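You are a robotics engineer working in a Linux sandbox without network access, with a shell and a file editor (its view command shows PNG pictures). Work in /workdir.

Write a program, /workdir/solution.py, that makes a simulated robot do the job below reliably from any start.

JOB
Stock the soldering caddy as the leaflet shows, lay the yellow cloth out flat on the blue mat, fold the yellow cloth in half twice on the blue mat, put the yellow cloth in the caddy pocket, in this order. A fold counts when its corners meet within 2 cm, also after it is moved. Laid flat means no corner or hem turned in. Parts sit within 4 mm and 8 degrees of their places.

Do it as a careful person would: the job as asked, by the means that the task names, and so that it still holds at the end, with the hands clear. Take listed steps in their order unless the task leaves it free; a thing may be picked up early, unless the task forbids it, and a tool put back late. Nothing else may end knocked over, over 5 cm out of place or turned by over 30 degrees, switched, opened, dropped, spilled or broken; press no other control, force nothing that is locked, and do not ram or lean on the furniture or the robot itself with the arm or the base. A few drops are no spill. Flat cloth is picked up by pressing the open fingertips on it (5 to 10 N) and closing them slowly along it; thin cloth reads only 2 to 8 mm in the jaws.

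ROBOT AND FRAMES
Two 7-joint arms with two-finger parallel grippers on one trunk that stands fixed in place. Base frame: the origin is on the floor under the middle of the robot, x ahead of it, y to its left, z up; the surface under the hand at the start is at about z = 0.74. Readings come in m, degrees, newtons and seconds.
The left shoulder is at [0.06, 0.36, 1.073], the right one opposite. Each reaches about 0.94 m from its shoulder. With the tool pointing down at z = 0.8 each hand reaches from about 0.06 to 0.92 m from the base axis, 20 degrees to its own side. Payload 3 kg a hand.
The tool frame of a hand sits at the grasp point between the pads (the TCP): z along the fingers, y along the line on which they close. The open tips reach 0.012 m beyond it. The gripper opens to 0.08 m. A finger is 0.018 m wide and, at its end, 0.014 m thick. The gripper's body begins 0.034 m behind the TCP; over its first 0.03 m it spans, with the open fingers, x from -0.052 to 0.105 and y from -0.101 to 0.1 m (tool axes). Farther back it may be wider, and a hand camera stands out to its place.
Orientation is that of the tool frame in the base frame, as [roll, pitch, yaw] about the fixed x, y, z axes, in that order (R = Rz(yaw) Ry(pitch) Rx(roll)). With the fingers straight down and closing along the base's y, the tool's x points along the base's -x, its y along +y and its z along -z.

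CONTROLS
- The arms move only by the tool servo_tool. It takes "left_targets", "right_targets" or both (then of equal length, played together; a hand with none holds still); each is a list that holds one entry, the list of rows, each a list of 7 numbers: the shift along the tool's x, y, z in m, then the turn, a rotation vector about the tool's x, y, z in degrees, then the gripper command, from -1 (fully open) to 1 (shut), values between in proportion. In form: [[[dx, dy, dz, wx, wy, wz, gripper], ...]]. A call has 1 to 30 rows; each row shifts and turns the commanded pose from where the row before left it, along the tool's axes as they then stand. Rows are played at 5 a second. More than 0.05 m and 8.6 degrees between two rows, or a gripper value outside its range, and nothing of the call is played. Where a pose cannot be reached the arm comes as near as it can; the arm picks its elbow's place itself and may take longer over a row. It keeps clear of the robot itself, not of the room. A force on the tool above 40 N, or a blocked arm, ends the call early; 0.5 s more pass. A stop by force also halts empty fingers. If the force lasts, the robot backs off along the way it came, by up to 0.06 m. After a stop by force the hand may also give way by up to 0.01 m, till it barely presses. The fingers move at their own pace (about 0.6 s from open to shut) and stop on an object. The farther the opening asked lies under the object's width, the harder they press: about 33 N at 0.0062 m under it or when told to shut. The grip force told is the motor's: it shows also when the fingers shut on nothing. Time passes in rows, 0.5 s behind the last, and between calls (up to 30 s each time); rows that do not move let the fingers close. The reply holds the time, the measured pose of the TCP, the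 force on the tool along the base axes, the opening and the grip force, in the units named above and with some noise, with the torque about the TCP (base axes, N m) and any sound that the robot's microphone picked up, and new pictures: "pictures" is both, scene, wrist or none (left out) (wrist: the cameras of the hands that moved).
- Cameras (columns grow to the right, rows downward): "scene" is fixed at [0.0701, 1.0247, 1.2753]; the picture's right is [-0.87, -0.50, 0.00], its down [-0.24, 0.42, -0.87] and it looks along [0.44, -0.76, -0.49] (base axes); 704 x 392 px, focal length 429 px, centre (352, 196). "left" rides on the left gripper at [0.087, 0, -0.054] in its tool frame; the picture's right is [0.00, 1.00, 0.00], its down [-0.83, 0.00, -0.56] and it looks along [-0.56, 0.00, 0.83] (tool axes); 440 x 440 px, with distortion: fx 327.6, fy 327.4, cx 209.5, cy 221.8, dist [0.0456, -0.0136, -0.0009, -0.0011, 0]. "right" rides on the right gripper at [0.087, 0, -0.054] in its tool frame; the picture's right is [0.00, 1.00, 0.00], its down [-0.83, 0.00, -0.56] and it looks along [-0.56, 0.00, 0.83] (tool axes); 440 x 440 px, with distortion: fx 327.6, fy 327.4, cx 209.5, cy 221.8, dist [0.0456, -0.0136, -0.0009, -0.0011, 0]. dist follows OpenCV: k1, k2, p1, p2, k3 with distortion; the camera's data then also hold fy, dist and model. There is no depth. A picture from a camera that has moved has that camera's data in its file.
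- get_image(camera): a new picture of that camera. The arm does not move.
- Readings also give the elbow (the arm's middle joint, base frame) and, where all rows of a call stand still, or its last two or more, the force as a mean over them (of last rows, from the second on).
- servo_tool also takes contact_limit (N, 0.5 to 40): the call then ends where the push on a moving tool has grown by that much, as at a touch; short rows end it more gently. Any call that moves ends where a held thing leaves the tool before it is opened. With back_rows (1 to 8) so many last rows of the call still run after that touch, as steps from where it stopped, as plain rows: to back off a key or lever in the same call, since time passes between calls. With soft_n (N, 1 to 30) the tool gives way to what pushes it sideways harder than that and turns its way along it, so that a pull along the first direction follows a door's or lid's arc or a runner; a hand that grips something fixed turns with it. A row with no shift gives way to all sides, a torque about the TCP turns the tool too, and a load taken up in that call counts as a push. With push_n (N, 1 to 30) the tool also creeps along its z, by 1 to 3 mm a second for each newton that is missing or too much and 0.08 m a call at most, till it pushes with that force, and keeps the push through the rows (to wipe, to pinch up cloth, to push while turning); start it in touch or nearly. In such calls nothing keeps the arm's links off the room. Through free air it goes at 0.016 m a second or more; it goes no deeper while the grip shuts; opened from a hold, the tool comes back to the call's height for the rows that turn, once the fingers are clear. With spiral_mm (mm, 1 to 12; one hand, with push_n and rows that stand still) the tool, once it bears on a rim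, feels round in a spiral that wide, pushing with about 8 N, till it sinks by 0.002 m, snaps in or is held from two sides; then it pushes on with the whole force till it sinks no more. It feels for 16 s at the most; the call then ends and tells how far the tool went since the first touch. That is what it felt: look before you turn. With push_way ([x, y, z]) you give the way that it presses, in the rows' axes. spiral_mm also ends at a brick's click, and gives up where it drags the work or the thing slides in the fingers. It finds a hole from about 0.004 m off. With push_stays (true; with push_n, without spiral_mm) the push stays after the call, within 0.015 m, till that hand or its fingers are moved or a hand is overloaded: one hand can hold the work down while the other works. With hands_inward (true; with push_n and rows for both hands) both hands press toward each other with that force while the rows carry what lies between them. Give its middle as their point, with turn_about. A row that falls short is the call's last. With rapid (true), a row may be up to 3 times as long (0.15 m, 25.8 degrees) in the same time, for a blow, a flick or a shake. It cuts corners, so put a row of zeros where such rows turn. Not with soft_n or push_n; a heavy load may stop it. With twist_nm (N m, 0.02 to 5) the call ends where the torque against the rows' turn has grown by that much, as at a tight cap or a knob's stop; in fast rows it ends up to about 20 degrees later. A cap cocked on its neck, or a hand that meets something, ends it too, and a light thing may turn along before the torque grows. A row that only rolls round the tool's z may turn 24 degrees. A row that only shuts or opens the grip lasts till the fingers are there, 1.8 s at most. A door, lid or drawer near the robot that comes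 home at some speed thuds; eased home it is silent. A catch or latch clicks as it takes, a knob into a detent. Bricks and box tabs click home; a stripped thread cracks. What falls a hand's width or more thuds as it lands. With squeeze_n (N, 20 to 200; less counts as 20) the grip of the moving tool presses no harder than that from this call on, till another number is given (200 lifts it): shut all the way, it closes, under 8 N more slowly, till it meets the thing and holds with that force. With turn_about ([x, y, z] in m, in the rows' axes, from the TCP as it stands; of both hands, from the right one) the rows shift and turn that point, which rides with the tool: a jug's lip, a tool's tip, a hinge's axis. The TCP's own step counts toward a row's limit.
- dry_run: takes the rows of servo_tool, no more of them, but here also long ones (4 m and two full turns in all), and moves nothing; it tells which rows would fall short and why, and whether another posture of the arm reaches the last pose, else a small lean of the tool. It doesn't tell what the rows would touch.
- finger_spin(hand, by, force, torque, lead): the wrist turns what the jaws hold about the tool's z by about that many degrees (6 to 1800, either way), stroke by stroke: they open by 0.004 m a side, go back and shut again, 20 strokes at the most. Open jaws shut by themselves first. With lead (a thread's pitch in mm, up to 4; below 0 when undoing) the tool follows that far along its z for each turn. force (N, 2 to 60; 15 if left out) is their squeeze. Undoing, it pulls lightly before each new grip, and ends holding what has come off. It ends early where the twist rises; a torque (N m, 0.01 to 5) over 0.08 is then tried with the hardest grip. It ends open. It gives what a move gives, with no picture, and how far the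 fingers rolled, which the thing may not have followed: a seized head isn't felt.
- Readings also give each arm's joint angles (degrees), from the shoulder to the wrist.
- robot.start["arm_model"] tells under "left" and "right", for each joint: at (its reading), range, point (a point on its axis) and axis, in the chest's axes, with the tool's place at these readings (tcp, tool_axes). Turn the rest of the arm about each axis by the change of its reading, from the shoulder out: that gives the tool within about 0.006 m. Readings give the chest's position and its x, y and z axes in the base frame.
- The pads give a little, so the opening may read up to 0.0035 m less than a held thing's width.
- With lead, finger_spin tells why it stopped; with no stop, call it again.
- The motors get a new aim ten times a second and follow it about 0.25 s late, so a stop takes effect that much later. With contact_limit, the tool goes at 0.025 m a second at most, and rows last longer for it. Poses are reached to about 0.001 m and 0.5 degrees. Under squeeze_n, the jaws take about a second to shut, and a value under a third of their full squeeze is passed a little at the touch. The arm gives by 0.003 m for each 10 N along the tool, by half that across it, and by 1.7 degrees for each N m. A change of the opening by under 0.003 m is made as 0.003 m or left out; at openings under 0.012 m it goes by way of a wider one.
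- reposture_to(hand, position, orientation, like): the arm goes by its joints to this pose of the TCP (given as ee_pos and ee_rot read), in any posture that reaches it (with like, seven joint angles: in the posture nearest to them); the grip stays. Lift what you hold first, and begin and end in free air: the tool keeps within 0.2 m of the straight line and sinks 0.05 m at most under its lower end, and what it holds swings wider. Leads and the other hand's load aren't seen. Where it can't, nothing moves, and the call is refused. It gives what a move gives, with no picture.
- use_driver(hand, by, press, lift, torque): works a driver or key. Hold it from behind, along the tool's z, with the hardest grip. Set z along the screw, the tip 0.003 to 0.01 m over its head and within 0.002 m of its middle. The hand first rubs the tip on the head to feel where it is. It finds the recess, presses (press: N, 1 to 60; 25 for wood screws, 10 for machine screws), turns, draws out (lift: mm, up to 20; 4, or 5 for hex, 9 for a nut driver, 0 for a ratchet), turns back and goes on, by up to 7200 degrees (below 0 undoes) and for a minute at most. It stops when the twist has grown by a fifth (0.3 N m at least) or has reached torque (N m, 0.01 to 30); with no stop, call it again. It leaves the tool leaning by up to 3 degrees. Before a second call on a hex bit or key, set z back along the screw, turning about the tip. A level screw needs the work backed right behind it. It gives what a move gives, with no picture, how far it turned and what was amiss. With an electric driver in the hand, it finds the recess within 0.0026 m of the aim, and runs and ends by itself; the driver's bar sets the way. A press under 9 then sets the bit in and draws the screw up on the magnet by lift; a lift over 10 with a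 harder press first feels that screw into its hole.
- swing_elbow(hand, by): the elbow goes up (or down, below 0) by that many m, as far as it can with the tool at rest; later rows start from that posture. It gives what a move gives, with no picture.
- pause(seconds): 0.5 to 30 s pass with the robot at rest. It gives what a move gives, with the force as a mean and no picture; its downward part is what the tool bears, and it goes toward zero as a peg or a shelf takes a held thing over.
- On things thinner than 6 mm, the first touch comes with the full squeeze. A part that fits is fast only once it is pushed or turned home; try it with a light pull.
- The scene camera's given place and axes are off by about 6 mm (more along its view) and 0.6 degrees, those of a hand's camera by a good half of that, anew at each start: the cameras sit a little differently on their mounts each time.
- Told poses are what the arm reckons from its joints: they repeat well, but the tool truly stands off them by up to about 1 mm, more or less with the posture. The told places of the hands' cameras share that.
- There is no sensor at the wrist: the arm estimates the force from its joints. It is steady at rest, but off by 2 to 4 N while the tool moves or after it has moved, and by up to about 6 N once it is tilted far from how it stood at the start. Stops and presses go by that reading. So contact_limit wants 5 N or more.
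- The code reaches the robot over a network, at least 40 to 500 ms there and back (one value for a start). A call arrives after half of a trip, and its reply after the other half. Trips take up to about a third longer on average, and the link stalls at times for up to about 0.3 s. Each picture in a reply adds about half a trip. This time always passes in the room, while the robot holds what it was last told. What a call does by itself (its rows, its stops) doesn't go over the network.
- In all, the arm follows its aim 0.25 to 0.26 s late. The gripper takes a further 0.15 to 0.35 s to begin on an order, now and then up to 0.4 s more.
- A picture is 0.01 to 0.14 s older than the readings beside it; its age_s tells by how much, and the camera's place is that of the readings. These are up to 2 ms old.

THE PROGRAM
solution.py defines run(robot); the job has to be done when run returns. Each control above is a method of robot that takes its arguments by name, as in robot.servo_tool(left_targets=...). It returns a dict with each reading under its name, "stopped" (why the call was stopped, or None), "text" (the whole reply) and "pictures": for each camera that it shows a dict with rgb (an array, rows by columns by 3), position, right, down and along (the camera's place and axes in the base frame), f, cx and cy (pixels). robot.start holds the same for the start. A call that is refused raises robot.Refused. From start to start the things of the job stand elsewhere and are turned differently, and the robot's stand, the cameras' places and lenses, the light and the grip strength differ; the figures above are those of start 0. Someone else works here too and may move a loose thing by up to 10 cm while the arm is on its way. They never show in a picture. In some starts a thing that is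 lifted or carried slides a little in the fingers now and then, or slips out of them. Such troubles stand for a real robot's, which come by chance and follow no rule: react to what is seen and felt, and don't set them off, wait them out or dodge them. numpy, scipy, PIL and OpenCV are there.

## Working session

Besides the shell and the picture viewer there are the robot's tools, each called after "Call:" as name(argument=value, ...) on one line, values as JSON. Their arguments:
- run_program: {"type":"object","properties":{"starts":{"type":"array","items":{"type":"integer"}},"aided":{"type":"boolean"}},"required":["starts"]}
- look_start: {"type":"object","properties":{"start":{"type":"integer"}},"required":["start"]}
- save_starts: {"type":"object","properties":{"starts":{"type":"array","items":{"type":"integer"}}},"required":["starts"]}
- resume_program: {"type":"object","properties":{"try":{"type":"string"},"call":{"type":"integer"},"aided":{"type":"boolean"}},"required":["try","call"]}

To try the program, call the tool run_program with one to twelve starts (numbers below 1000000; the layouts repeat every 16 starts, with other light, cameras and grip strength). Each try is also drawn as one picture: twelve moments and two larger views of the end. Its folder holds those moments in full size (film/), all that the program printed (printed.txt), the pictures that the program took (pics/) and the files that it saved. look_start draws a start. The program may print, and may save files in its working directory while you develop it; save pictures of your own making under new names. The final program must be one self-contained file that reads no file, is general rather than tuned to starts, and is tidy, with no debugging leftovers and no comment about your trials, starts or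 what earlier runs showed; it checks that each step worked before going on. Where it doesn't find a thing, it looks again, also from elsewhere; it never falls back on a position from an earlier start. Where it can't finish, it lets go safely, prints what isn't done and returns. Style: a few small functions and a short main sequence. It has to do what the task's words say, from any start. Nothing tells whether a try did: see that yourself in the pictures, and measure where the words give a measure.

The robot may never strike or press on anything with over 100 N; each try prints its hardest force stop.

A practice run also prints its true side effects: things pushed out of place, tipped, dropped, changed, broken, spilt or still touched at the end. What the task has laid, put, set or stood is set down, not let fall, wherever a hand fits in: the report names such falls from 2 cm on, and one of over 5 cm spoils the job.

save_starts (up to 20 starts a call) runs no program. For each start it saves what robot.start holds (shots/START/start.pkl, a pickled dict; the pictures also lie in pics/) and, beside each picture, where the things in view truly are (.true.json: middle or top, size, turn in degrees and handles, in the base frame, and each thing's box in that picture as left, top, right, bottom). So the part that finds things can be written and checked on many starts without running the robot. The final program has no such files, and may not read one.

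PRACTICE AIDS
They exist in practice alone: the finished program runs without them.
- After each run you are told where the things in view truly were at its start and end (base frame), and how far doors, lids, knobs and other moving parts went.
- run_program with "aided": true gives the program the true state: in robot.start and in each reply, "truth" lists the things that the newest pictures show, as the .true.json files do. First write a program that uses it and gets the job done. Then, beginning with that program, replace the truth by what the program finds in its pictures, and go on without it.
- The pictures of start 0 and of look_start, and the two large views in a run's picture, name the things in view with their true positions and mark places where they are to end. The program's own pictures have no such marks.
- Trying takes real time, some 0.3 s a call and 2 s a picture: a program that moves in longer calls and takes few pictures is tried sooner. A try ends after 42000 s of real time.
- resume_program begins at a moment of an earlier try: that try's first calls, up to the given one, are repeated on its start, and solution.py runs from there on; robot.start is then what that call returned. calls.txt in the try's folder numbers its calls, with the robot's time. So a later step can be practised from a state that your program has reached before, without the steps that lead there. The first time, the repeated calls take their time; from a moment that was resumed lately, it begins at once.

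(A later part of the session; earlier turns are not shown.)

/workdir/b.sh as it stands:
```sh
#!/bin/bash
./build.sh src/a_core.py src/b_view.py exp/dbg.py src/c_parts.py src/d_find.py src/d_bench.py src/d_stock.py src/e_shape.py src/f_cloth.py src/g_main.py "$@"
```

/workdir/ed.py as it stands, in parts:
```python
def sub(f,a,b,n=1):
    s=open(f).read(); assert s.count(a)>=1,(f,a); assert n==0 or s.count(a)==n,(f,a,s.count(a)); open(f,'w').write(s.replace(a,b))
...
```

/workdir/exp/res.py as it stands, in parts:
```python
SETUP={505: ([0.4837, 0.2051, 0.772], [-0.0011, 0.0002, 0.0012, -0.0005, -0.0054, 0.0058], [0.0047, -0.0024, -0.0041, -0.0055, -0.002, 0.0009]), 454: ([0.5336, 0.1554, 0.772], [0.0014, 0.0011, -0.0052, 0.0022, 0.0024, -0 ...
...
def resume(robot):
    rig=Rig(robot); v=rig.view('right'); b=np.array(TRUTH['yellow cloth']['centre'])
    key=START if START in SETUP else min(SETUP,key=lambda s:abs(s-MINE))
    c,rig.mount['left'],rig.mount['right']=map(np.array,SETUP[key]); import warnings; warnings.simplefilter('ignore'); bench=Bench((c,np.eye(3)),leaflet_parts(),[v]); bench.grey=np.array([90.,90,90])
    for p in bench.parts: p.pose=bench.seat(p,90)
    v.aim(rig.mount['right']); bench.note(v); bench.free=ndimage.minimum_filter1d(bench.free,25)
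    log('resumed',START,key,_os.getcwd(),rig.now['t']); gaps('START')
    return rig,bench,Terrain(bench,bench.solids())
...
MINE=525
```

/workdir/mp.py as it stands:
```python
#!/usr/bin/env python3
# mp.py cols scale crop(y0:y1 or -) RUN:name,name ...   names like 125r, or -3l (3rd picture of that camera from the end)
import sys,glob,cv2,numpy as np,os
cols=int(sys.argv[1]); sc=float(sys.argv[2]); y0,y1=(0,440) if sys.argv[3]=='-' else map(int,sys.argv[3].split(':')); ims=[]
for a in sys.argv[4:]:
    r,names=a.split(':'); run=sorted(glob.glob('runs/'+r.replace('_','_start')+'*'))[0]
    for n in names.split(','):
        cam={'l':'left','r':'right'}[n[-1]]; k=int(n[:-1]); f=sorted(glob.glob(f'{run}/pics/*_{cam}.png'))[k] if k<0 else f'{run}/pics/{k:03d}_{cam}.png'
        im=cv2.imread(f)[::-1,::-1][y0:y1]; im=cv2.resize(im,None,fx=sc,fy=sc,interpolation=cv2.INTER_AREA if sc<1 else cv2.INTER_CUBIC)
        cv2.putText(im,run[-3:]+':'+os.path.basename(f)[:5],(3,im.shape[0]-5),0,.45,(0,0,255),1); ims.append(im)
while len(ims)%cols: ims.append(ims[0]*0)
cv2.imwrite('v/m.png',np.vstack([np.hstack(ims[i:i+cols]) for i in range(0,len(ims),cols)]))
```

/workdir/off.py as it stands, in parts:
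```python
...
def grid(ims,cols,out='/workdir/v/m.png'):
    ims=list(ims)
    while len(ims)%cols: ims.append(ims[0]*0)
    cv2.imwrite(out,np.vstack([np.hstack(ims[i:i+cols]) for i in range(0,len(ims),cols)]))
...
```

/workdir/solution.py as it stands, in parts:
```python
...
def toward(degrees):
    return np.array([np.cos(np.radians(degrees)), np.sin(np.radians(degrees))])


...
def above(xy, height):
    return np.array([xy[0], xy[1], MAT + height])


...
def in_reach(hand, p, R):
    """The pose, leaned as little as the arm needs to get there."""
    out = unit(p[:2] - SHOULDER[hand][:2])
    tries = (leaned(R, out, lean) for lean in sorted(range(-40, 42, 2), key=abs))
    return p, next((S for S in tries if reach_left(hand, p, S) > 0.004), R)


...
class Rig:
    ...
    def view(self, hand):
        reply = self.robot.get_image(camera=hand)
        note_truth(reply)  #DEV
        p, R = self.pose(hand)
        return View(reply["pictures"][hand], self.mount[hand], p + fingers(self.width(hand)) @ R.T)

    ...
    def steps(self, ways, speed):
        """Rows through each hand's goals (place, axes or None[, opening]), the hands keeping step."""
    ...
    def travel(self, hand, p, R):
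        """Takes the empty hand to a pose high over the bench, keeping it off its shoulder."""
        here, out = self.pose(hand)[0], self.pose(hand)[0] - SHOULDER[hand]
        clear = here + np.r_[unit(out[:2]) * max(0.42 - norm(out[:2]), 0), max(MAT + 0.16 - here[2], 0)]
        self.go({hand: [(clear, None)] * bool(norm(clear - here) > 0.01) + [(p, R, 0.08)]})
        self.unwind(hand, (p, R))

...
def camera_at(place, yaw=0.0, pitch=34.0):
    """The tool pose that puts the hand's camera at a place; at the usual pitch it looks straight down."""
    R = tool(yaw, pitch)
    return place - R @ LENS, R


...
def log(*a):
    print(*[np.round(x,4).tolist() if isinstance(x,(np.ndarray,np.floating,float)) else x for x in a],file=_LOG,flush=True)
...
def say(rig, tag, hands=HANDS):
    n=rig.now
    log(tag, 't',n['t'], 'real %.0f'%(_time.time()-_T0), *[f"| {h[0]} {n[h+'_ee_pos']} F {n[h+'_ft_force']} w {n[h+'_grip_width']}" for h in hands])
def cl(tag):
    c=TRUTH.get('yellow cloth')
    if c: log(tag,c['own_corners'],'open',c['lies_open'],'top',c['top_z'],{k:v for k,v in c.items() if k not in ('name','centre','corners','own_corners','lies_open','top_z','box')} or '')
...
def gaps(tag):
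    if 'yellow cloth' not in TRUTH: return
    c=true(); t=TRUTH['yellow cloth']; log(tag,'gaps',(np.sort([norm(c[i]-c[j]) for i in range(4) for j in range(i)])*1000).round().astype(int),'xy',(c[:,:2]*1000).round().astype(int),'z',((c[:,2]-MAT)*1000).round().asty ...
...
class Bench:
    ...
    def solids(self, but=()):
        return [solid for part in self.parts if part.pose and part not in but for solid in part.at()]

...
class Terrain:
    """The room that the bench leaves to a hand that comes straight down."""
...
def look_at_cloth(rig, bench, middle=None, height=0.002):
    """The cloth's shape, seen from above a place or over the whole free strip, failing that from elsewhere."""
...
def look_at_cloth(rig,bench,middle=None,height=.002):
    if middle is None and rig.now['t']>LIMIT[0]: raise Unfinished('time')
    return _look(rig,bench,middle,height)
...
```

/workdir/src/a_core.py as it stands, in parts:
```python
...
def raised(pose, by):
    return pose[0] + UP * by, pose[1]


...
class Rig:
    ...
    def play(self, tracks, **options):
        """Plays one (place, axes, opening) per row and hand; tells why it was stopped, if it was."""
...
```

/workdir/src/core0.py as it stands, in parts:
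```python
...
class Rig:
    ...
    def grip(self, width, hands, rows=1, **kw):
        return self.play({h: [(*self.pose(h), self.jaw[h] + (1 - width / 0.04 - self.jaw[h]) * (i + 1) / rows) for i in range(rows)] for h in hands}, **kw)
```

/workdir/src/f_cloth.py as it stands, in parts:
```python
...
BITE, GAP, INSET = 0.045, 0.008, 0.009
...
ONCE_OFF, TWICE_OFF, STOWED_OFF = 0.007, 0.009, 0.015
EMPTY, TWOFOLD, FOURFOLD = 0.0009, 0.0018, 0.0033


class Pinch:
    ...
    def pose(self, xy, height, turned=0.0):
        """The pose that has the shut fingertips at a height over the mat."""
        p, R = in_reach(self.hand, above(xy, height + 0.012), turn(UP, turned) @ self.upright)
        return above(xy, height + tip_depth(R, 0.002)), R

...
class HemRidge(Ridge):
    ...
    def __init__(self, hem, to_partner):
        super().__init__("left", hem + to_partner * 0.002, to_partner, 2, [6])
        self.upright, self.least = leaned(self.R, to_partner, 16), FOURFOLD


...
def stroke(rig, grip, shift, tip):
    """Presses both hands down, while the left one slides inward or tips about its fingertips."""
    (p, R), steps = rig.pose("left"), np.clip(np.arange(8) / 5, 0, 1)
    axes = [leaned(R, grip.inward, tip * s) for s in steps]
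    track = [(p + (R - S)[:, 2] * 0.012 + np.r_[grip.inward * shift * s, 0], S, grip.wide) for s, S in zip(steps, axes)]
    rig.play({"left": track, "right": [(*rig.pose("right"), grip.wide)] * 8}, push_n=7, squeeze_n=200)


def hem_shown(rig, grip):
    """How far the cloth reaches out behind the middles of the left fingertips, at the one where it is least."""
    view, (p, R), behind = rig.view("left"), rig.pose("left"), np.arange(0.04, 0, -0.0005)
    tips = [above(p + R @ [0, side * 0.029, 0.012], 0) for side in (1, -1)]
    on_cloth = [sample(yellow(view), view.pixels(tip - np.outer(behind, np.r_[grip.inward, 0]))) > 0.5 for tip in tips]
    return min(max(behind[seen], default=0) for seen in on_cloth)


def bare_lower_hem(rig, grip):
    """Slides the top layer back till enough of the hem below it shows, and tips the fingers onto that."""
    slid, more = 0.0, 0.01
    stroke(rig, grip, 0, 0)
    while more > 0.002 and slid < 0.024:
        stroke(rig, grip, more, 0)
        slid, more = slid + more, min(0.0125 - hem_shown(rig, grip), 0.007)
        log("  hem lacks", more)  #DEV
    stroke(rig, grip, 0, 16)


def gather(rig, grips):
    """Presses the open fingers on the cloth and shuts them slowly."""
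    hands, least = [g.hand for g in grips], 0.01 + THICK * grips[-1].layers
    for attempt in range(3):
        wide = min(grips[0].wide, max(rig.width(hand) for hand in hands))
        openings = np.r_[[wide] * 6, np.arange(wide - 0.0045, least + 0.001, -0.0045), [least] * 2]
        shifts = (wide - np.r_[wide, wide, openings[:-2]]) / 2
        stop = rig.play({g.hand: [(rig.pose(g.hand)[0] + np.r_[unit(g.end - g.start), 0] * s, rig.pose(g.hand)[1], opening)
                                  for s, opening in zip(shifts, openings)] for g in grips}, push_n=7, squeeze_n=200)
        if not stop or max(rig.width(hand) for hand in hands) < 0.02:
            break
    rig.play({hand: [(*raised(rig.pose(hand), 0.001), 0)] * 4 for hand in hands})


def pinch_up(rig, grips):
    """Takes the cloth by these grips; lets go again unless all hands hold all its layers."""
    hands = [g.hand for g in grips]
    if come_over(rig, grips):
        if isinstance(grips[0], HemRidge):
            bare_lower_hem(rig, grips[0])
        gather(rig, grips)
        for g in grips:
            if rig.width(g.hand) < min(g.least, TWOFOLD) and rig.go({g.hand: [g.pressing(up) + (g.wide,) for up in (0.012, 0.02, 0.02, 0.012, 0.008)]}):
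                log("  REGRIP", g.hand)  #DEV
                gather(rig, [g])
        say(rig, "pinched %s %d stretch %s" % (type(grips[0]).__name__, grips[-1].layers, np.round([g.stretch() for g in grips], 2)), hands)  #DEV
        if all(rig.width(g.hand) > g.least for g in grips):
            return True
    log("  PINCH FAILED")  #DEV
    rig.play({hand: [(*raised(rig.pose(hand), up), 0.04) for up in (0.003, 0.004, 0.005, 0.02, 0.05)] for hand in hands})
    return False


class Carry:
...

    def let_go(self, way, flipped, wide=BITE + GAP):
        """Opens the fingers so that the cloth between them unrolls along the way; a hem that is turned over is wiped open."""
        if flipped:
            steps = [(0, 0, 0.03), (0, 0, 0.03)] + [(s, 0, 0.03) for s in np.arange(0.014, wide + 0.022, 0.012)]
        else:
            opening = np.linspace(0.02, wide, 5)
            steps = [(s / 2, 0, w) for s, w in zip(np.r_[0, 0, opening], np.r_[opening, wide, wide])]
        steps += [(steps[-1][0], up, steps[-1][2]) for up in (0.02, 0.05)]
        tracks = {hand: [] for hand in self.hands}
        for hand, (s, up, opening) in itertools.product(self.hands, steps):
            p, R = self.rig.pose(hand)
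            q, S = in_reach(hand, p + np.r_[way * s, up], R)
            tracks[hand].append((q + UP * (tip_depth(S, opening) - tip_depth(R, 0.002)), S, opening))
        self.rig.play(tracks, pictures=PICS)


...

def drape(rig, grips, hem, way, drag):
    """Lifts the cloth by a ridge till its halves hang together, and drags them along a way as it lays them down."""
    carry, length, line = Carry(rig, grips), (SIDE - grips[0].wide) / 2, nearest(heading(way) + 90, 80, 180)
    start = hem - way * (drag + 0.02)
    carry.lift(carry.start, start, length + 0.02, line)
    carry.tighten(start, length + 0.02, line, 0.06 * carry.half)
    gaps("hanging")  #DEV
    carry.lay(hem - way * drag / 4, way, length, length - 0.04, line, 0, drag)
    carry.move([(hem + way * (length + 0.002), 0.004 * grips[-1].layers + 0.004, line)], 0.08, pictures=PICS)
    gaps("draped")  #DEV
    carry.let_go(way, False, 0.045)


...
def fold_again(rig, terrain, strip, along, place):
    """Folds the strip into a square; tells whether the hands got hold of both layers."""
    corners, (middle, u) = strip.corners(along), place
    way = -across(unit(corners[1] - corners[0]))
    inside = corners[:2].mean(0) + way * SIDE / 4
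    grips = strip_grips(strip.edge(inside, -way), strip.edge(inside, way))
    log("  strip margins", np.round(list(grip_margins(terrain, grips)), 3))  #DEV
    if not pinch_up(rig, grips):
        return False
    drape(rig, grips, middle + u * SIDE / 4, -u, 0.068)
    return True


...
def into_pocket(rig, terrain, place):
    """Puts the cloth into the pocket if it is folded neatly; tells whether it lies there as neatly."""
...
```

```bash
cd /workdir; cp src/f_cloth.py src/f_cloth_044.py; cat ed.py; cat t_res.py; python3 - <<'E'
from ed import *
f='src/f_cloth.py'
sub(f,'hem + to_partner * 0.002, to_partner, 2, [6])','hem + to_partner * 0.0045, to_partner, 2, [6])')
sub(f,'''    slid, more = 0.0, 0.01
    stroke(rig, grip, 0, 0)
    while more > 0.002 and slid < 0.024:
        stroke(rig, grip, more, 0)
        slid, more = slid + more, min(0.0125 - hem_shown(rig, grip), 0.007)''','''    slid, more = 0.0, 0.005
    stroke(rig, grip, 0, 0)
    while more > 0.0012 and slid < 0.024:
        stroke(rig, grip, more, 0)
        slid, more = slid + more, min(0.011 - hem_shown(rig, grip), 0.006)''')
sub(f,'''    def let_go(self, way, flipped, wide=BITE + GAP):
        """Opens the fingers so that the cloth between them unrolls along the way; a hem that is turned over is wiped open."""''','''    def let_go(self, way, flipped, wide=BITE + GAP, then=()):
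        """Opens the fingers so that the cloth between them unrolls along the way; a hem that is turned over is wiped open."""''')
sub(f,'''        steps += [(steps[-1][0], up, steps[-1][2]) for up in (0.02, 0.05)]''','''        steps += [(steps[-1][0] + on, up, steps[-1][2]) for on, up in then]
        steps += [(steps[-1][0], up, steps[-1][2]) for up in (0.02, 0.05)]''')
sub(f,'''def drape(rig, grips, hem, way, drag):''','''def drape(rig, grips, hem, way, drag, then=()):''')
sub(f,'carry.let_go(way, False, 0.045)','carry.let_go(way, False, 0.045, then)')
sub(f,'-u, 0.068)','-u, 0.068, PAT)')
sub(f,'EMPTY, TWOFOLD, FOURFOLD = 0.0009, 0.0018, 0.0033\n','EMPTY, TWOFOLD, FOURFOLD = 0.0009, 0.0018, 0.0033\nPAT = (0.003, 0.006), (0.009, 0.009), (0.015, 0.008), (0.02, 0.003), (0.022, -0.003), (0.022, -0.004), (0.022, -0.004), (0.022, 0.005)\n')
E
cat > exp/r9.py <<'E'
SETUP[734]=([0.4862, 0.205, 0.772], [0.0012, 0.0024, 0.0009, -0.0003, -0.0006, 0.0087], [0.0004, -0.0018, -0.0031, 0.0024, -0.0008, 0.0023]); MINE=734
def side(rig,middle,yaw,d=.22,h=.16):
    rig.travel('right',*in_reach('right',*camera_at(above(middle-toward(yaw)*d,h+.1),yaw,-4))); rig.view('right'); say(rig,'SIDE',['right']); cl('side')
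def run(robot):
    rig,bench,terrain=resume(robot); c=bench.corner; log("  place [0.31, -0.2] 30.0 x")
    log('close',[[.3,0,.741],[.6,0,.741],[.6,-.3,.741],[.3,-.3,.741]],'open 1.0')
    strip,stack=(c+[.185,-.205],toward(55)),(c+[.31,-.2],toward(30))
    bench.free|=bench.grid[...,0]<c[0]+.42; terrain=Terrain(bench,bench.solids())
    shape=look_at_cloth(rig,bench,strip[0],.003); gaps('ONCE')
    if fold_again(rig,terrain,shape,strip[1],stack): log(into_pocket(rig,terrain,stack))
    say(rig,'END')
E
./b.sh exp/res.py exp/r9.py; python3 -c "import ast;ast.parse(open('solution.py').read())"; grep -n "^close" runs/044_start734/log.txt | tail -4 | cut -c1-200
```

```text
def sub(f,a,b,n=1):
    s=open(f).read(); assert s.count(a)>=1,(f,a); assert n==0 or s.count(a)==n,(f,a,s.count(a)); open(f,'w').write(s.replace(a,b))
def swap(f,name,new):
    """replace a top-level function or a method (by its def line's start)"""
    import re
    s=open(f).read(); i=s.index(name); i=s.rfind('\n',0,i)+1; ind=len(s[i:])-len(s[i:].lstrip(' '))
    m=re.search(r'\n+(?= {0,%d}[^ \n])'%ind,s[i:]); j=i+m.start() if m else len(s.rstrip('\n'))
    open(f,'w').write(s[:i]+new.strip('\n')+s[j:])
# smoke test of a resume experiment
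from fake import *
s=657; r=Fake(s,[]); F=['runs/040_start657/pics/152_right.png']
r.get_image=lambda camera:{'pictures':{camera:shot(F[0])}}
del r.start['truth']; r.n.pop('truth')
S.TRUTH['yellow cloth']={'own_corners':[[.38,-.08,.741],[.67,-.08,.741],[.67,-.37,.741],[.38,-.37,.741]],'lies_open':1,'top_z':.75,'centre':[.5,-.2,.74]}
S.Shape.mismatch=lambda *a:0
S.run(r); print(r.calls,r.n['t']); print('\n'.join(l[:150] for l in open('/tmp/off/log.txt').read().split('\n') if 'gaps' not in l and 'close' not in l)[-1800:])
1925 solution.py
141:close [[0.687, -0.103, 0.741], [0.745, -0.389, 0.741], [0.455, -0.451, 0.741], [0.401, -0.163, 0.747]] open 1.0 top 0.749 
151:close [[0.507, -0.118, 0.742], [0.337, -0.363, 0.743], [0.335, -0.363, 0.745], [0.506, -0.12, 0.749]] open 0.51 top 0.749 
160:close [[0.638, -0.175, 0.746], [0.634, -0.18, 0.744], [0.631, -0.191, 0.741], [0.645, -0.189, 0.749]] open 0.26 top 0.767 
170:close [[0.553, 0.11, 0.76], [0.552, 0.104, 0.758], [0.551, 0.093, 0.755], [0.547, 0.095, 0.765]] open 0.26 top 0.78 
```

```bash
cd /workdir; sed -i "s/\[\[.3,0,.741\],\[.6,0,.741\],\[.6,-.3,.741\],\[.3,-.3,.741\]\]/[[0.687, -0.103, 0.741], [0.745, -0.389, 0.741], [0.455, -0.451, 0.741], [0.401, -0.163, 0.747]]/" exp/r9.py; ./b.sh exp/res.py exp/r9.py; sed -e "s#s=657#s=734#; s#runs/040_start657/pics/152_right.png#runs/044_start734/pics/233_right.png#" t_res.py > t_res2.py; ls runs/044_start734/pics | grep -n "23[0-9]_"; timeout 300 python3 t_res2.py
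```

```text
1925 solution.py
Traceback (most recent call last):
  File "/workdir/t_res2.py", line 8, in <module>
    S.run(r); print(r.calls,r.n['t']); print('\n'.join(l[:150] for l in open('/tmp/off/log.txt').read().split('\n') if 'gaps' not in l and 'close' not in l)[-1800:])
    ~~~~~^^^
  File "/workdir/solution.py", line 1917, in run
    rig,bench,terrain=resume(robot); c=bench.corner; log("  place [0.31, -0.2] 30.0 x")
                      ~~~~~~^^^^^^^
  File "/workdir/solution.py", line 1900, in resume
    rig=Rig(robot); v=rig.view('right'); b=np.array(TRUTH['yellow cloth']['centre'])
                      ~~~~~~~~^^^^^^^^^
  File "/workdir/solution.py", line 198, in view
    reply = self.robot.get_image(camera=hand)
  File "/workdir/t_res2.py", line 4, in <lambda>
    r.get_image=lambda camera:{'pictures':{camera:shot(F[0])}}
                                                  ~~~~^^^^^^
  File "/workdir/off.py", line 6, in shot
    j=json.load(open(f[:-3]+'json')); d={k:(np.array(v) if isinstance(v,list) else v) for k,v in j.items()}
                ~~~~^^^^^^^^^^^^^^^
FileNotFoundError: [Errno 2] No such file or directory: 'runs/044_start734/pics/233_right.json'
```

```bash
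cd /workdir; ls runs/044_start734/pics | grep png | tail -22 | tr '\n' ' '; grep -n "get_image" runs/044_start734/calls.txt | tail -8; sed -n 228,262p runs/044_start734/calls.txt | tr '\n' ';'; sed -n 150,160p runs/044_start734/log.txt | cut -c1-150
```

```text
266_left.png 266_right.png 269_left.png 269_right.png 270_left.png 270_right.png 274_right.png 281_left.png 285_left.png 285_right.png 289_left.png 289_right.png 290_left.png 290_right.png 294_right.png 301_left.png 301_right.png 302_left.png 302_right.png 303_left.png 303_right.png 309_right.png 188:188 346.0 s get_image
205:205 390.7 s get_image
209:209 395.2 s get_image
219:219 428.4 s get_image
233:233 463.3 s get_image
239:239 478.6 s get_image
251:251 517.2 s get_image
264:264 556.6 s get_image
228 451.9 s servo_tool;229 455.3 s servo_tool;230 457.0 s servo_tool;231 460.7 s servo_tool;232 463.2 s servo_tool;233 463.3 s get_image;234 467.9 s servo_tool;235 471.2 s servo_tool;236 474.0 s servo_tool;237 476.3 s servo_tool;238 478.5 s servo_tool;239 478.6 s get_image;240 480.9 s servo_tool;241 484.8 s servo_tool;242 491.0 s servo_tool;243 495.2 s servo_tool;244 496.6 s servo_tool;245 499.3 s servo_tool;246 500.5 s servo_tool;247 508.3 s servo_tool;248 509.2 s servo_tool;249 512.9 s servo_tool;250 517.0 s servo_tool;251 517.2 s get_image;252 521.3 s servo_tool;253 524.2 s servo_tool;254 526.2 s servo_tool;255 529.8 s servo_tool;256 531.8 s servo_tool;257 536.2 s servo_tool;258 540.2 s servo_tool;259 547.6 s servo_tool;260 548.6 s servo_tool;261 551.8 s servo_tool;262 554.8 s servo_tool;draped gaps [2, 7, 296, 297, 298, 299] xy [[507, -118], [337, -363], [335, -363], [506, -120]] z [2, 4, 5, 9] top 21 open 0.49
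close [[0.507, -0.118, 0.742], [0.337, -0.363, 0.743], [0.335, -0.363, 0.745], [0.506, -0.12, 0.749]] open 0.51 top 0.749 
ONCE gaps [3, 7, 296, 297, 298, 299] xy [[507, -118], [337, -363], [335, -363], [506, -120]] z [2, 3, 5, 9] top 9 open 0.51
  folded? [1.5, 2.4, -0.1, 2.4] missing [3.0, 4.0, 1.0, 1.0] 1.002
  strip margins [0.189, 0.049, 0.024, 0.081, 0.049]
  hem lacks 0.001
pinched HemRidge 2 stretch [0.21 0.07] t 491.0 real 2469 | l [0.4258, -0.2437, 0.7565] F [-1.6, 0.4, 4.4] w 0.0034 | r [0.5244, -0.3101, 0.7567] F [-1
tightened 0.119 to 0.128 t 496.6 real 2574 | l [0.7199, -0.1429, 0.9002] F [-0.1, 0.9, -2.0] w 0.0032 | r [0.7833, -0.2542, 0.9005] F [-2.8, 0.5, -2.1
hanging gaps [16, 22, 27, 31, 32, 44] xy [[718, -134], [693, -153], [708, -159], [736, -145]] z [11, 14, 16, 17] top 164 open 0.09
draped gaps [7, 12, 16, 17, 18, 18] xy [[638, -175], [634, -180], [631, -191], [646, -189]] z [6, 4, 1, 10] top 30 open 0.24
close [[0.638, -0.175, 0.746], [0.634, -0.18, 0.744], [0.631, -0.191, 0.741], [0.645, -0.189, 0.749]] open 0.26 top 0.767 
```

```bash
cd /workdir; sed -i 's#233_right#274_right#' t_res2.py; timeout 300 python3 t_res2.py
```

```text
31 83.9
resumed 0 734 /workdir 0.0
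  place [0.31, -0.2] 30.0 x
  strip margins [0.191, 0.049, 0.02, 0.081, 0.049]
  hem lacks 0.0025
  hem lacks 0.0
pinched HemRidge 2 stretch [0.21 0.07] t 28.6 real 1 | l [0.4261, -0.2424, 0.7651] F [0.1, 0.0, -0.1] w 0.004 | r [0.5293, -0.314, 0.7676] F [0.0, 0.0
tightened 0.126 to 0.136 t 34.0 real 1 | l [0.7174, -0.1404, 0.9] F [0.1, 0.0, -0.1] w 0.004 | r [0.7852, -0.2578, 0.9001] F [0.0, 0.0, 0.0] w 0.004
  stack margins [0.289, 0.012, -0.018, 0.038, 0.012]
pinched Pinch 4 stretch [0.29 0.01] t 65.7 real 1 | l [0.3579, -0.343, 0.774] F [0.1, 0.0, -0.1] w 0.004 | r [0.4663, -0.417, 0.7758] F [0.0, 0.0, 0.0
  pocket room [0.01080000028014183, 0.014999999664723873]
  inside 0.4776
False
END t 83.9 real 2 | l [0.5, 0.34, 1.02] F [0.1, 0.0, -0.1] w 0.08 | r [0.5237, 0.0763, 1.0215] F [0.0, 0.0, 0.0] w 0.08
```

Call:
resume_program(try="044_start734", call=233, aided=true)

```text
start 734: the program ran to its end; ended at 497 s after 15 calls; force stops 0; side effects: none; picture: runs/045_start734/film.png
truly, at the start (base frame, m): cleaner bottle middle [0.376, 0.403, 0.796], turned -142.0 degrees; flux bottle middle [0.642, 0.275, 0.78], turned 120.0 degrees; solder paste jar middle [0.519, 0.438, 0.762], turned 63.0 degrees; solder tube middle [0.448, 0.368, 0.789], turned -150.0 degrees; tip tinner pot middle [0.452, 0.418, 0.767], turned 3.0 degrees; solder mask bottle middle [0.494, 0.3, 0.786], turned -26.0 degrees; swab box middle [0.516, 0.369, 0.788], turned -131.0 degrees; braid box middle [0.384, 0.342, 0.776], turned -2.0 degrees; yellow cloth middle [0.504, -0.246, 0.759], its own corners [[0.6, -0.207, 0.745], [0.559, -0.28, 0.741], [0.42, -0.276, 0.741], [0.468, -0.162, 0.753]], 25% lying open; blue mat top [0.695, 0.095, 0.74], turned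 90.0 degrees; caddy pocket top [0.485, 0.041, 0.754], turned -90.0 degrees; soldering caddy middle [0.485, 0.104, 0.761], turned -90.0 degrees; caddy board middle [0.485, 0.17, 0.75], turned -90.0 degrees; caddy leaflet middle [0.809, 0.185, 0.873], turned -88.0 degrees
truly, at the end (base frame, m): cleaner bottle middle [0.564, 0.237, 0.8], turned -142.0 degrees; flux bottle middle [0.512, 0.174, 0.794], turned 105.0 degrees; solder paste jar middle [0.41, 0.173, 0.776], turned 93.0 degrees; solder tube middle [0.51, 0.236, 0.793], turned -150.0 degrees; tip tinner pot middle [0.41, 0.236, 0.771], turned 3.0 degrees; solder mask bottle middle [0.462, 0.236, 0.79], turned -10.0 degrees; swab box middle [0.563, 0.174, 0.792], turned -90.0 degrees; braid box middle [0.464, 0.174, 0.78], turned 90.0 degrees; yellow cloth middle [0.478, -0.279, 0.744], its own corners [[0.509, -0.119, 0.743], [0.341, -0.365, 0.744], [0.343, -0.358, 0.745], [0.506, -0.129, 0.75]], 48% lying open; blue mat top [0.695, 0.095, 0.74], turned 90.0 degrees; caddy pocket top [0.485, 0.041, 0.754], turned -90.0 degrees; logger box middle [0.425, -0.61, 0.76], turned -87.0 degrees; soldering caddy middle [0.485, 0.104, 0.761], turned -90.0 degrees; caddy board middle [0.485, 0.17, 0.75], turned -90.0 degrees
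truly, parts that move: brown carton left top flap turns from 90 (shut) to 0 (open) degrees: 0 at the start, 0 to 0 on the way, 0 at the end
```

```bash
cd /workdir; cut -c1-230 runs/045_start734/log.txt; ls runs/045_start734/pics | tail; cat runs/045_start734/calls.txt | tail -18
```

```text
resumed 734 734 /workdir/runs/045_start734 463.3
START gaps [3, 7, 296, 297, 298, 299] xy [[507, -118], [337, -363], [335, -363], [506, -120]] z [2, 3, 5, 9] top 9 open 0.51
  place [0.31, -0.2] 30.0 x
close [[0.687, -0.103, 0.741], [0.745, -0.389, 0.741], [0.455, -0.451, 0.741], [0.401, -0.163, 0.747]] open 1.0
close [[0.507, -0.118, 0.742], [0.337, -0.363, 0.743], [0.335, -0.363, 0.745], [0.506, -0.12, 0.749]] open 0.51 top 0.749 
ONCE gaps [3, 7, 296, 297, 298, 299] xy [[507, -118], [337, -363], [335, -363], [506, -120]] z [2, 3, 5, 9] top 9 open 0.51
  strip margins [0.191, 0.049, 0.02, 0.081, 0.049]
  hem lacks 0.001
pinched HemRidge 2 stretch [0.21 0.07] t 495.6 real 1855 | l [0.4238, -0.2423, 0.7563] F [-0.8, 2.5, 5.5] w 0.0025 | r [0.5253, -0.3111, 0.7569] F [-2.2, -0.2, 7.0] w 0.0021
  PINCH FAILED
END t 497.2 real 1865 | l [0.4228, -0.2413, 0.8019] F [1.0, 2.0, -1.4] w 0.0396 | r [0.5236, -0.3102, 0.8042] F [1.5, 0.3, -4.5] w 0.04
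275_right.json
275_right.png
276_right.json
276_right.png
281_right.json
281_right.png
287_left.json
287_left.png
231 460.7 s servo_tool
232 463.2 s servo_tool
233 463.3 s get_image
234 463.5 s get_image
235 466.1 s servo_tool
236 466.9 s servo_tool
237 467.7 s servo_tool
238 467.8 s get_image
239 472.5 s servo_tool
240 475.9 s servo_tool
241 478.6 s servo_tool
242 480.9 s servo_tool
243 483.1 s servo_tool
244 483.2 s get_image
245 485.5 s servo_tool
246 489.4 s servo_tool
247 495.6 s servo_tool
248 497.2 s servo_tool
```

```bash
cd /workdir; diff src/f_cloth_043.py src/f_cloth_044.py | grep '^<' | head -70; python3 t_track2.py 043 697 698 703; python3 t_track2.py 042 657
```

```text
< ONCE_OFF, TWICE_OFF = 0.006, 0.009
< LOW = 0.0012
< 
< 
<     """A grip on both faces of a hem that stands up."""
<         super().__init__(pinch.hand, pinch.point - pinch.inward * -0.004, pinch.normal, pinch.inward)
<     """Slides the top layer back till enough of the hem below it shows, and tips the fingers onto that; tells how far."""
<     return slid
< 
< 
< def even_out(rig, grip, slid):
<     """Takes the ridge anew where the pads meet only its outer layer, and pulls that back over the inner one."""
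<     (p, R), inward = rig.pose("left"), np.r_[grip.inward, 0]
<     rig.play({"left": [(p + inward * 0.014 * s + UP * 0.0015, R, opening) for s, opening in
<                        ((0, 0.013), (0, 0.013), (0, 0.013), (0.5, 0.013), (1, 0.013), (1, 0.013), (1, 0), (1, 0), (1, 0), (1, 0), (1, 0))]}, squeeze_n=20, pictures=PICS)
<     say(rig, "regripped"); gaps("regrip")  #DEV
<             grips[0].slid = bare_lower_hem(rig, grips[0])
<         if isinstance(grips[0], HemRidge) and SLIP:
<             say(rig, "first grip")  #DEV
<             even_out(rig, grips[0], grips[0].slid)
<         for hand, ends in (("right", (2, 3)), ("left", (0, 1))):
<             for i in (i for i in ends if missing[i] > 0.008):
<                 wipe(rig, terrain, hand, corners[i], unit(corners[i] - middle), 2 * missing[i] + 0.04)
<                 park(rig, terrain.bench, hand)
<     """Takes the near hem, which stands up where it was pinched, by its faces; bends it the other way and lays it back."""
<     if come_over(rig, grips):
<         rig.play({g.hand: [g.pressing(LOW, opening) + (opening,) for opening in np.r_[g.wide, np.linspace(g.wide, 0, 8), 0, 0]] for g in grips}, pictures=PICS)
<         say(rig, "lip grip"); gaps("lip")  #DEV
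<         carry = Carry(rig, grips)
<         arc = [(carry.start + u * s, height, carry.line) for s, height in ((0.005, 0.02), (0.05, 0.055), (0.11, 0.06), (0.17, 0.02))]
<         carry.move(arc + [(carry.start + u * 0.18, 0.006, carry.line)] * 3, 0.12, pictures=PICS)
<         gaps("over")  #DEV
<         carry.move(arc[::-1] + [(carry.start - u * 0.004, 0.005, carry.line)], 0.12, pictures=PICS)
<         if shape.flaw() < allowed + 0.003:
<     if grips[0].layers > 1 and SLIP:  #DEV
<         half = carry.half  #DEV
<         for k in range(12):  #DEV
<             carry.half += 0.0015  #DEV
<             carry.move([(start, length + 0.02, line)] * 3, 0.02, pictures="wrist"); say(rig, "pull"); gaps("pull")  #DEV
<             if norm(np.subtract(rig.now["left_ft_force"], rig.now["right_ft_force"])[:2]) / 2 > 24 or carry.half > half + grips[0].slid / 2 + 0.006: break  #DEV
<         carry.half -= 0.004; carry.move([(start, length + 0.02, line)] * 3, 0.02, pictures="wrist"); say(rig, "eased"); gaps("hanging")  #DEV
<     stages = [(line + [x, 0], height, 90) for x, height in ((0.138, 0.157), (0.09, 0.145), (0.03, 0.1), (-0.02, 0.06))]
<     carry.move(stages[:3], 0.1, pictures=PICS); gaps("comb")  #DEV
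<     carry.move(stages[3:] + [(line - [0.054, 0], HOLE_FLOOR - MAT + 0.012, 90)], 0.1, pictures=PICS)
<             return shape.mismatch(toward(0), SIDE / 2, SIDE / 2) < 0.011 and abs(shape.ring - terrain.bench.pocket).max() < 0.103
697 [10  1  1 12]
   regrip   u[121,118,-118,-110] v[49,54,-54,-61]    z[16,2,2,14]       
   hanging  u[35,14,-14,-34]    v[-26,-5,5,-19]     z[8,0,0,13]        
   pull     u[41,16,-16,-34]    v[-24,-6,6,-17]     z[7,-1,1,14]       
   pull     u[43,16,-16,-30]    v[-25,-6,6,-17]     z[7,-1,1,13]       
   pull     u[41,16,-16,-31]    v[-27,-7,7,-19]     z[7,-1,1,12]       
   pull     u[35,15,-15,-27]    v[-27,-7,7,-19]     z[5,-1,1,10]       
   pull     u[36,17,-17,-26]    v[-27,-8,8,-19]     z[5,-1,1,10]       
   pull     u[33,15,-15,-25]    v[-27,-9,9,-19]     z[4,-1,1,9]        
   pull     u[36,15,-15,-20]    v[-27,-11,11,-17]   z[6,-2,2,8]        
   pull     u[34,14,-14,-22]    v[-29,-12,12,-18]   z[6,-2,2,8]        
   pull     u[32,14,-14,-18]    v[-28,-12,12,-16]   z[4,-1,1,7]        
   pull     u[25,12,-12,-18]    v[-27,-13,13,-17]   z[2,-2,2,4]        
   hanging  u[30,12,-12,-20]    v[-28,-13,13,-17]   z[4,-2,2,4]        
   draped   u[3,4,-4,-11]       v[-17,-10,10,-15]   z[14,4,1,1]        
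   TWICE    u[3,4,-4,-11]       v[-17,-10,10,-15]   z[14,4,1,1]        
   stack    u[1,5,-5,-15]       v[-18,-10,10,-13]   z[11,3,1,1]        
   carried  u[32,14,-14,-26]    v[-28,-7,7,-39]     z[23,1,-1,-7]      
   comb     u[-2,2,-2,-4]       v[-30,-4,4,-36]     z[27,15,11,11]     
   down     u[-10,0,0,0]        v[-21,-4,4,-36]     z[22,17,15,15]     
   POCKET   u[-12,0,0,0]        v[-16,-4,4,-36]     z[22,17,15,15]     
698 [6 1 1 7]
   regrip   u[116,119,-119,-109] v[56,56,-56,-53]    z[7,6,1,14]        
   hanging  u[22,14,-14,-59]    v[-18,-10,10,-14]   z[5,8,-8,15]       
   pull     u[31,16,-16,-60]    v[-21,-9,9,-16]     z[4,8,-8,16]       
   pull     u[29,16,-16,-57]    v[-22,-10,10,-15]   z[4,8,-8,14]       
   pull     u[30,15,-15,-49]    v[-20,-13,13,-11]   z[3,7,-7,13]       
   pull     u[31,14,-14,-49]    v[-20,-13,13,-14]   z[4,6,-6,12]       
   pull     u[29,12,-12,-42]    v[-19,-15,15,-14]   z[2,6,-6,8]        
   pull     u[29,11,-11,-38]    v[-17,-15,15,-16]   z[2,6,-6,6]        
   pull     u[28,10,-10,-33]    v[-16,-17,17,-15]   z[2,5,-5,3]        
   pull     u[25,8,-8,-25]      v[-18,-16,16,-18]   z[2,4,-4,0]        
   pull     u[24,9,-9,-25]      v[-17,-12,12,-26]   z[1,5,-5,-2]       
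   pull     u[24,8,-8,-24]      v[-17,-12,12,-26]   z[1,5,-5,-2]       
   pull     u[21,3,-3,-26]      v[-21,-10,10,-27]   z[0,4,-4,-2]       
   pull     u[19,5,-5,-25]      v[-22,-10,10,-28]   z[-2,4,-4,-2]      
   hanging  u[20,4,-4,-25]      v[-23,-10,10,-27]   z[-2,4,-4,-1]      
   draped   u[11,-6,6,-4]       v[-24,-4,4,-25]     z[8,10,8,1]        
   TWICE    u[12,-6,6,-6]       v[-24,-4,4,-24]     z[6,10,9,1]        
   TWICE    u[14,-4,4,-11]      v[-32,-4,4,-22]     z[4,10,10,1]       
698 [8 1 1 1]
   regrip   u[118,122,-122,-115] v[52,58,-58,-59]    z[10,5,6,6]        
   hanging  u[37,22,-22,-23]    v[0,2,-2,-1]        z[16,0,0,12]       
   pull     u[26,17,-17,-24]    v[-2,1,-1,-2]       z[14,1,-1,12]      
   pull     u[34,13,-13,-27]    v[-2,-3,3,-3]       z[14,2,-2,12]      
   pull     u[38,15,-15,-15]    v[-1,-3,3,-12]      z[16,2,-2,8]       
   pull     u[34,14,-14,-11]    v[-3,-5,5,-7]       z[12,1,-1,9]       
   pull     u[30,16,-16,-11]    v[-4,-5,5,-8]       z[12,2,-2,8]       
   pull     u[28,15,-15,-11]    v[-6,-7,7,-8]       z[12,2,-2,10]      
   pull     u[30,17,-17,-8]     v[-6,-8,8,-8]       z[11,1,-1,9]       
   pull     u[31,18,-18,-8]     v[-5,-8,8,-8]       z[10,0,0,8]        
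   hanging  u[30,18,-18,-7]     v[-5,-8,8,-8]       z[10,0,0,8]        
   draped   u[-1,1,-1,-18]      v[-4,-2,2,-11]      z[13,5,1,1]        
   TWICE    u[0,2,-2,-17]       v[-5,-2,2,-10]      z[13,5,1,1]        
   stack    u[-3,2,-2,-18]      v[-4,-2,2,-9]       z[14,5,1,1]        
   carried  u[20,11,-11,-12]    v[-2,-2,2,-4]       z[20,0,0,14]       
   comb     u[-1,2,-2,-14]      v[0,0,0,-6]         z[38,15,11,24]     
   down     u[-14,0,0,-20]      v[0,0,0,-4]         z[30,19,15,15]     
   POCKET   u[-13,0,0,-20]      v[0,0,0,-4]         z[29,20,15,15]     
703 [11  1  3  1]
   regrip   u[117,123,-123,-119] v[46,50,-50,-52]    z[17,11,3,4]       
   hanging  u[11,19,-19,-18]    v[-3,3,-3,-6]       z[17,4,-4,13]      
   pull     u[11,17,-17,-18]    v[-3,4,-4,-8]       z[17,4,-4,12]      
   pull     u[10,18,-18,-20]    v[-10,4,-4,-10]     z[12,3,-3,10]      
   pull     u[8,17,-17,-20]     v[-10,4,-4,-11]     z[10,2,-2,8]       
   pull     u[5,13,-13,-23]     v[-11,4,-4,-23]     z[10,2,-2,4]       
   pull     u[5,14,-14,-30]     v[-10,4,-4,-22]     z[8,2,-2,4]        
   pull     u[6,14,-14,-31]     v[-12,5,-5,-24]     z[5,2,-2,4]        
   pull     u[6,14,-14,-33]     v[-14,5,-5,-25]     z[2,2,-2,4]        
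   pull     u[14,14,-14,-31]    v[-16,6,-6,-27]     z[0,2,-2,2]        
   hanging  u[13,14,-14,-31]    v[-16,6,-6,-25]     z[0,2,-2,2]        
   draped   u[2,4,-4,-37]       v[-14,8,-8,-16]     z[20,12,1,3]       
   TWICE    u[1,4,-4,-36]       v[-15,8,-8,-16]     z[20,13,1,3]       
   stack    u[0,7,-7,-37]       v[-14,7,-7,-12]     z[20,17,1,9]       
   carried  u[5,12,-12,-17]     v[-11,2,-2,-25]     z[12,1,-1,10]      
   comb     u[-8,0,0,-18]       v[-11,5,-5,-16]     z[29,30,15,15]     
   down     u[-10,0,0,-16]      v[-11,5,-5,-10]     z[30,32,15,15]     
   POCKET   u[-10,0,0,-16]      v[-10,4,-4,-10]     z[30,33,15,15]     
657 [ 1 14  1  3]
```

```bash
cd /workdir; ./mp.py 4 1 - 045_734:287l 044_734:281l,285l,285r,289l,289r,290l,290r
```

```text
(no output)
```

View /workdir/v/m.png

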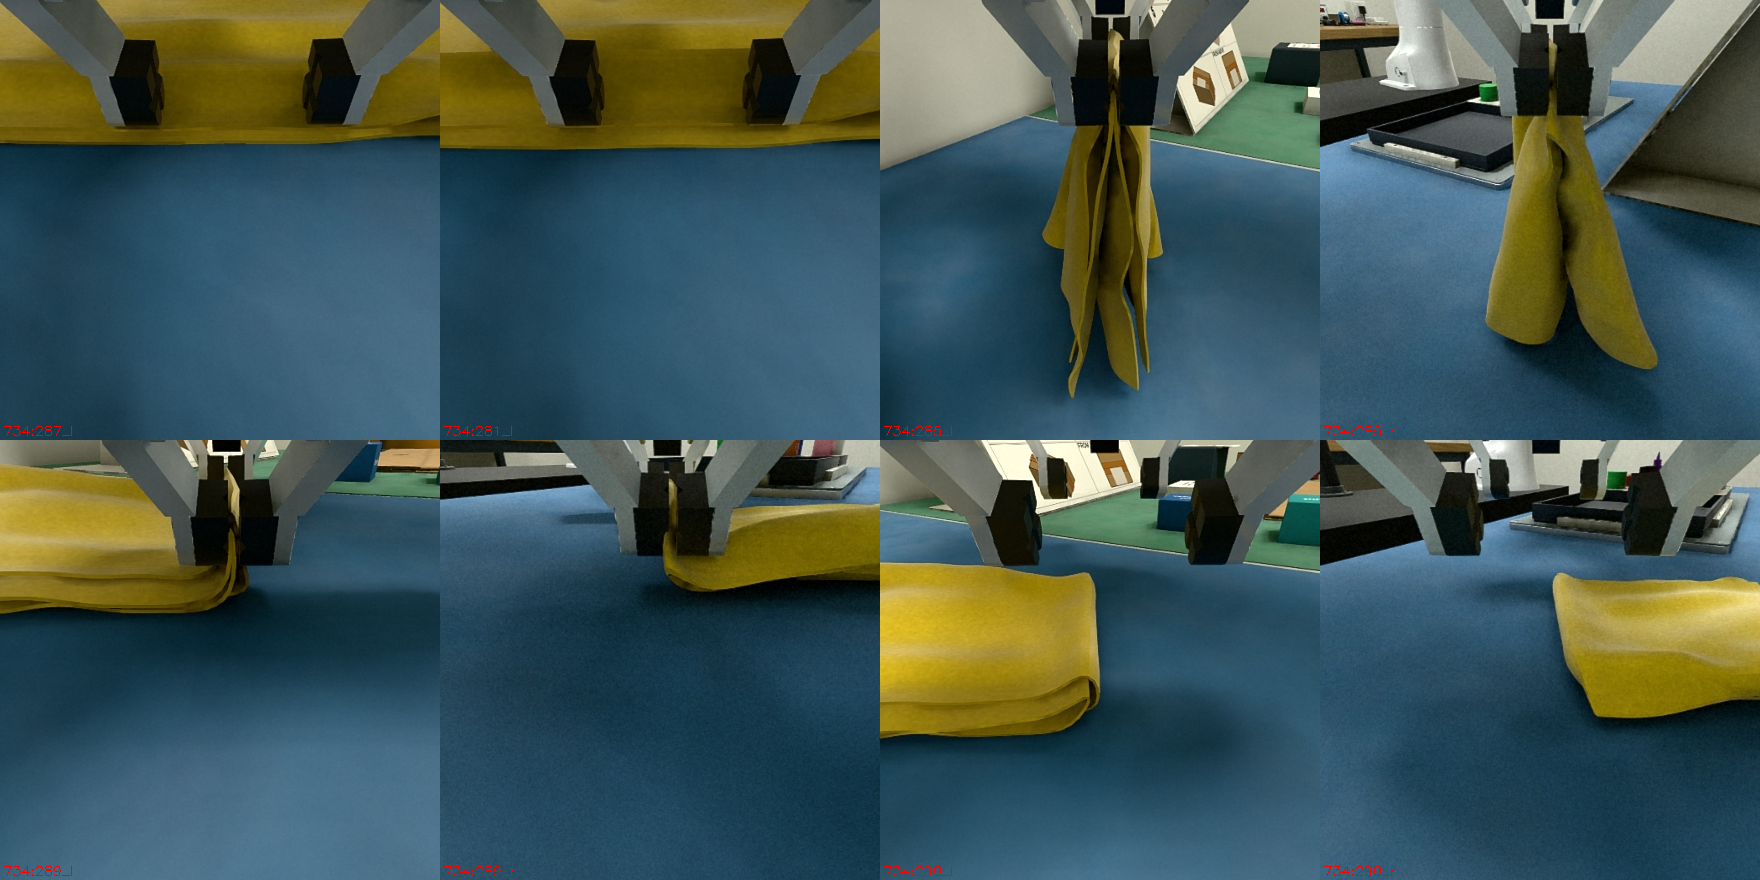

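```bash
cd /workdir; python3 - <<'E'
from ed import *
f='src/f_cloth.py'
sub(f,'hem + to_partner * 0.0045, to_partner, 2, [6])','hem + to_partner * 0.002, to_partner, 2, [6])')
sub(f,'''    slid, more = 0.0, 0.005
    stroke(rig, grip, 0, 0)
    while more > 0.0012 and slid < 0.024:
        stroke(rig, grip, more, 0)
        slid, more = slid + more, min(0.011 - hem_shown(rig, grip), 0.006)''','''    slid, more = 0.0, 0.01
    stroke(rig, grip, 0, 0)
    while more > 0.002 and slid < 0.024:
        stroke(rig, grip, more, 0)
        slid, more = slid + more, min(0.0125 - hem_shown(rig, grip), 0.007)''')
sub(f,'''    rig.play({hand: [(*raised(rig.pose(hand), 0.001), 0)] * 4 for hand in hands})
''','''    if isinstance(grips[0], HemRidge):
        slide_back(rig, grips[0])
    rig.play({hand: [(*raised(rig.pose(hand), 0.001), 0)] * 4 for hand in hands})
''')
sub(f,'''def gather(rig, grips):''','''def slide_back(rig, grip):
    """Holds the ridge lightly, and draws its outer layer back out to the hem of the inner one."""
    (p, R), out = raised(rig.pose("left"), 0.003), -np.r_[grip.inward, 0]
    rig.view("left"); say(rig, "ruck"); gaps("regrip")  #DEV
    rig.play({"left": [(p + out * s, R, LIGHT) for s in np.r_[[0] * 4, np.linspace(0, BACK, 5), BACK]]})
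    rig.view("left"); say(rig, "slid back"); gaps("regrip")  #DEV


def gather(rig, grips):''')
E
cat >> exp/r9.py <<'E'
LIGHT,BACK=.006,.008; FOURFOLD=.001; TWOFOLD=.001
E
./b.sh exp/res.py exp/r9.py; timeout 300 python3 t_res2.py | cut -c1-120
```

```text
1936 solution.py
32 86.6
resumed 0 734 /workdir 0.0
  place [0.31, -0.2] 30.0 x
  strip margins [0.189, 0.049, 0.024, 0.081, 0.049]
  hem lacks 0.002
  hem lacks 0.0
ruck t 27.1 real 1 | l [0.4276, -0.2434, 0.7641] F [0.1, 0.0, -0.1] w 0.013999999999999999 | r [0.5293, -0.314, 0.7666] 
slid back t 29.8 real 1 | l [0.421, -0.2388, 0.7671] F [0.1, 0.0, -0.1] w 0.006000000000000001 | r [0.5293, -0.314, 0.76
pinched HemRidge 2 stretch [0.21 0.07] t 31.3 real 1 | l [0.421, -0.2388, 0.7681] F [0.1, 0.0, -0.1] w 0.004 | r [0.5293
tightened 0.132 to 0.142 t 36.7 real 1 | l [0.7158, -0.1377, 0.9] F [0.1, 0.0, -0.1] w 0.004 | r [0.7867, -0.2605, 0.900
  stack margins [0.289, 0.012, -0.018, 0.038, 0.012]
pinched Pinch 4 stretch [0.29 0.01] t 68.4 real 1 | l [0.3579, -0.343, 0.774] F [0.1, 0.0, -0.1] w 0.004 | r [0.4663, -0
  pocket room [0.01080000028014183, 0.014999999664723873]
  inside 0.4776
False
END t 86.6 real 1 | l [0.5, 0.34, 1.02] F [0.1, 0.0, -0.1] w 0.08 | r [0.5237, 0.0763, 1.0215] F [0.0, 0.0, 0.0] w 0.08
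```

Call:
resume_program(try="044_start734", call=233, aided=true)

```text
start 734: the program ran to its end; ended at 558 s after 39 calls; force stops 0; side effects: none; picture: runs/046_start734/film.png
truly, at the start (base frame, m): cleaner bottle middle [0.376, 0.403, 0.796], turned -142.0 degrees; flux bottle middle [0.642, 0.275, 0.78], turned 120.0 degrees; solder paste jar middle [0.519, 0.438, 0.762], turned 63.0 degrees; solder tube middle [0.448, 0.368, 0.789], turned -150.0 degrees; tip tinner pot middle [0.452, 0.418, 0.767], turned 3.0 degrees; solder mask bottle middle [0.494, 0.3, 0.786], turned -26.0 degrees; swab box middle [0.516, 0.369, 0.788], turned -131.0 degrees; braid box middle [0.384, 0.342, 0.776], turned -2.0 degrees; yellow cloth middle [0.504, -0.246, 0.759], its own corners [[0.6, -0.207, 0.745], [0.559, -0.28, 0.741], [0.42, -0.276, 0.741], [0.468, -0.162, 0.753]], 25% lying open; blue mat top [0.695, 0.095, 0.74], turned 90.0 degrees; caddy pocket top [0.485, 0.041, 0.754], turned -90.0 degrees; soldering caddy middle [0.485, 0.104, 0.761], turned -90.0 degrees; caddy board middle [0.485, 0.17, 0.75], turned -90.0 degrees; caddy leaflet middle [0.809, 0.185, 0.873], turned -88.0 degrees
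truly, at the end (base frame, m): cleaner bottle middle [0.564, 0.237, 0.8], turned -142.0 degrees; flux bottle middle [0.512, 0.174, 0.794], turned 105.0 degrees; solder paste jar middle [0.41, 0.173, 0.776], turned 93.0 degrees; solder tube middle [0.51, 0.236, 0.793], turned -150.0 degrees; tip tinner pot middle [0.41, 0.236, 0.771], turned 3.0 degrees; solder mask bottle middle [0.462, 0.236, 0.79], turned -10.0 degrees; swab box middle [0.563, 0.174, 0.792], turned -90.0 degrees; braid box middle [0.464, 0.174, 0.78], turned 90.0 degrees; yellow cloth middle [0.488, 0.032, 0.758], its own corners [[0.562, 0.104, 0.761], [0.558, 0.101, 0.757], [0.548, 0.101, 0.755], [0.548, 0.106, 0.767]], 26% lying open; blue mat top [0.695, 0.095, 0.74], turned 90.0 degrees; caddy pocket top [0.485, 0.041, 0.754], turned -90.0 degrees; soldering caddy middle [0.485, 0.104, 0.761], turned -90.0 degrees; caddy board middle [0.485, 0.17, 0.75], turned -90.0 degrees; caddy leaflet middle [0.809, 0.185, 0.873], turned -88.0 degrees
truly, parts that move: brown carton left top flap turns from 90 (shut) to 0 (open) degrees: 0 at the start, 0 to 0 on the way, 0 at the end; brown carton left wall turns from 90 (shut) to 0 (open) degrees: 2 at the start, 2 to 2 on the way, 2 at the end
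```

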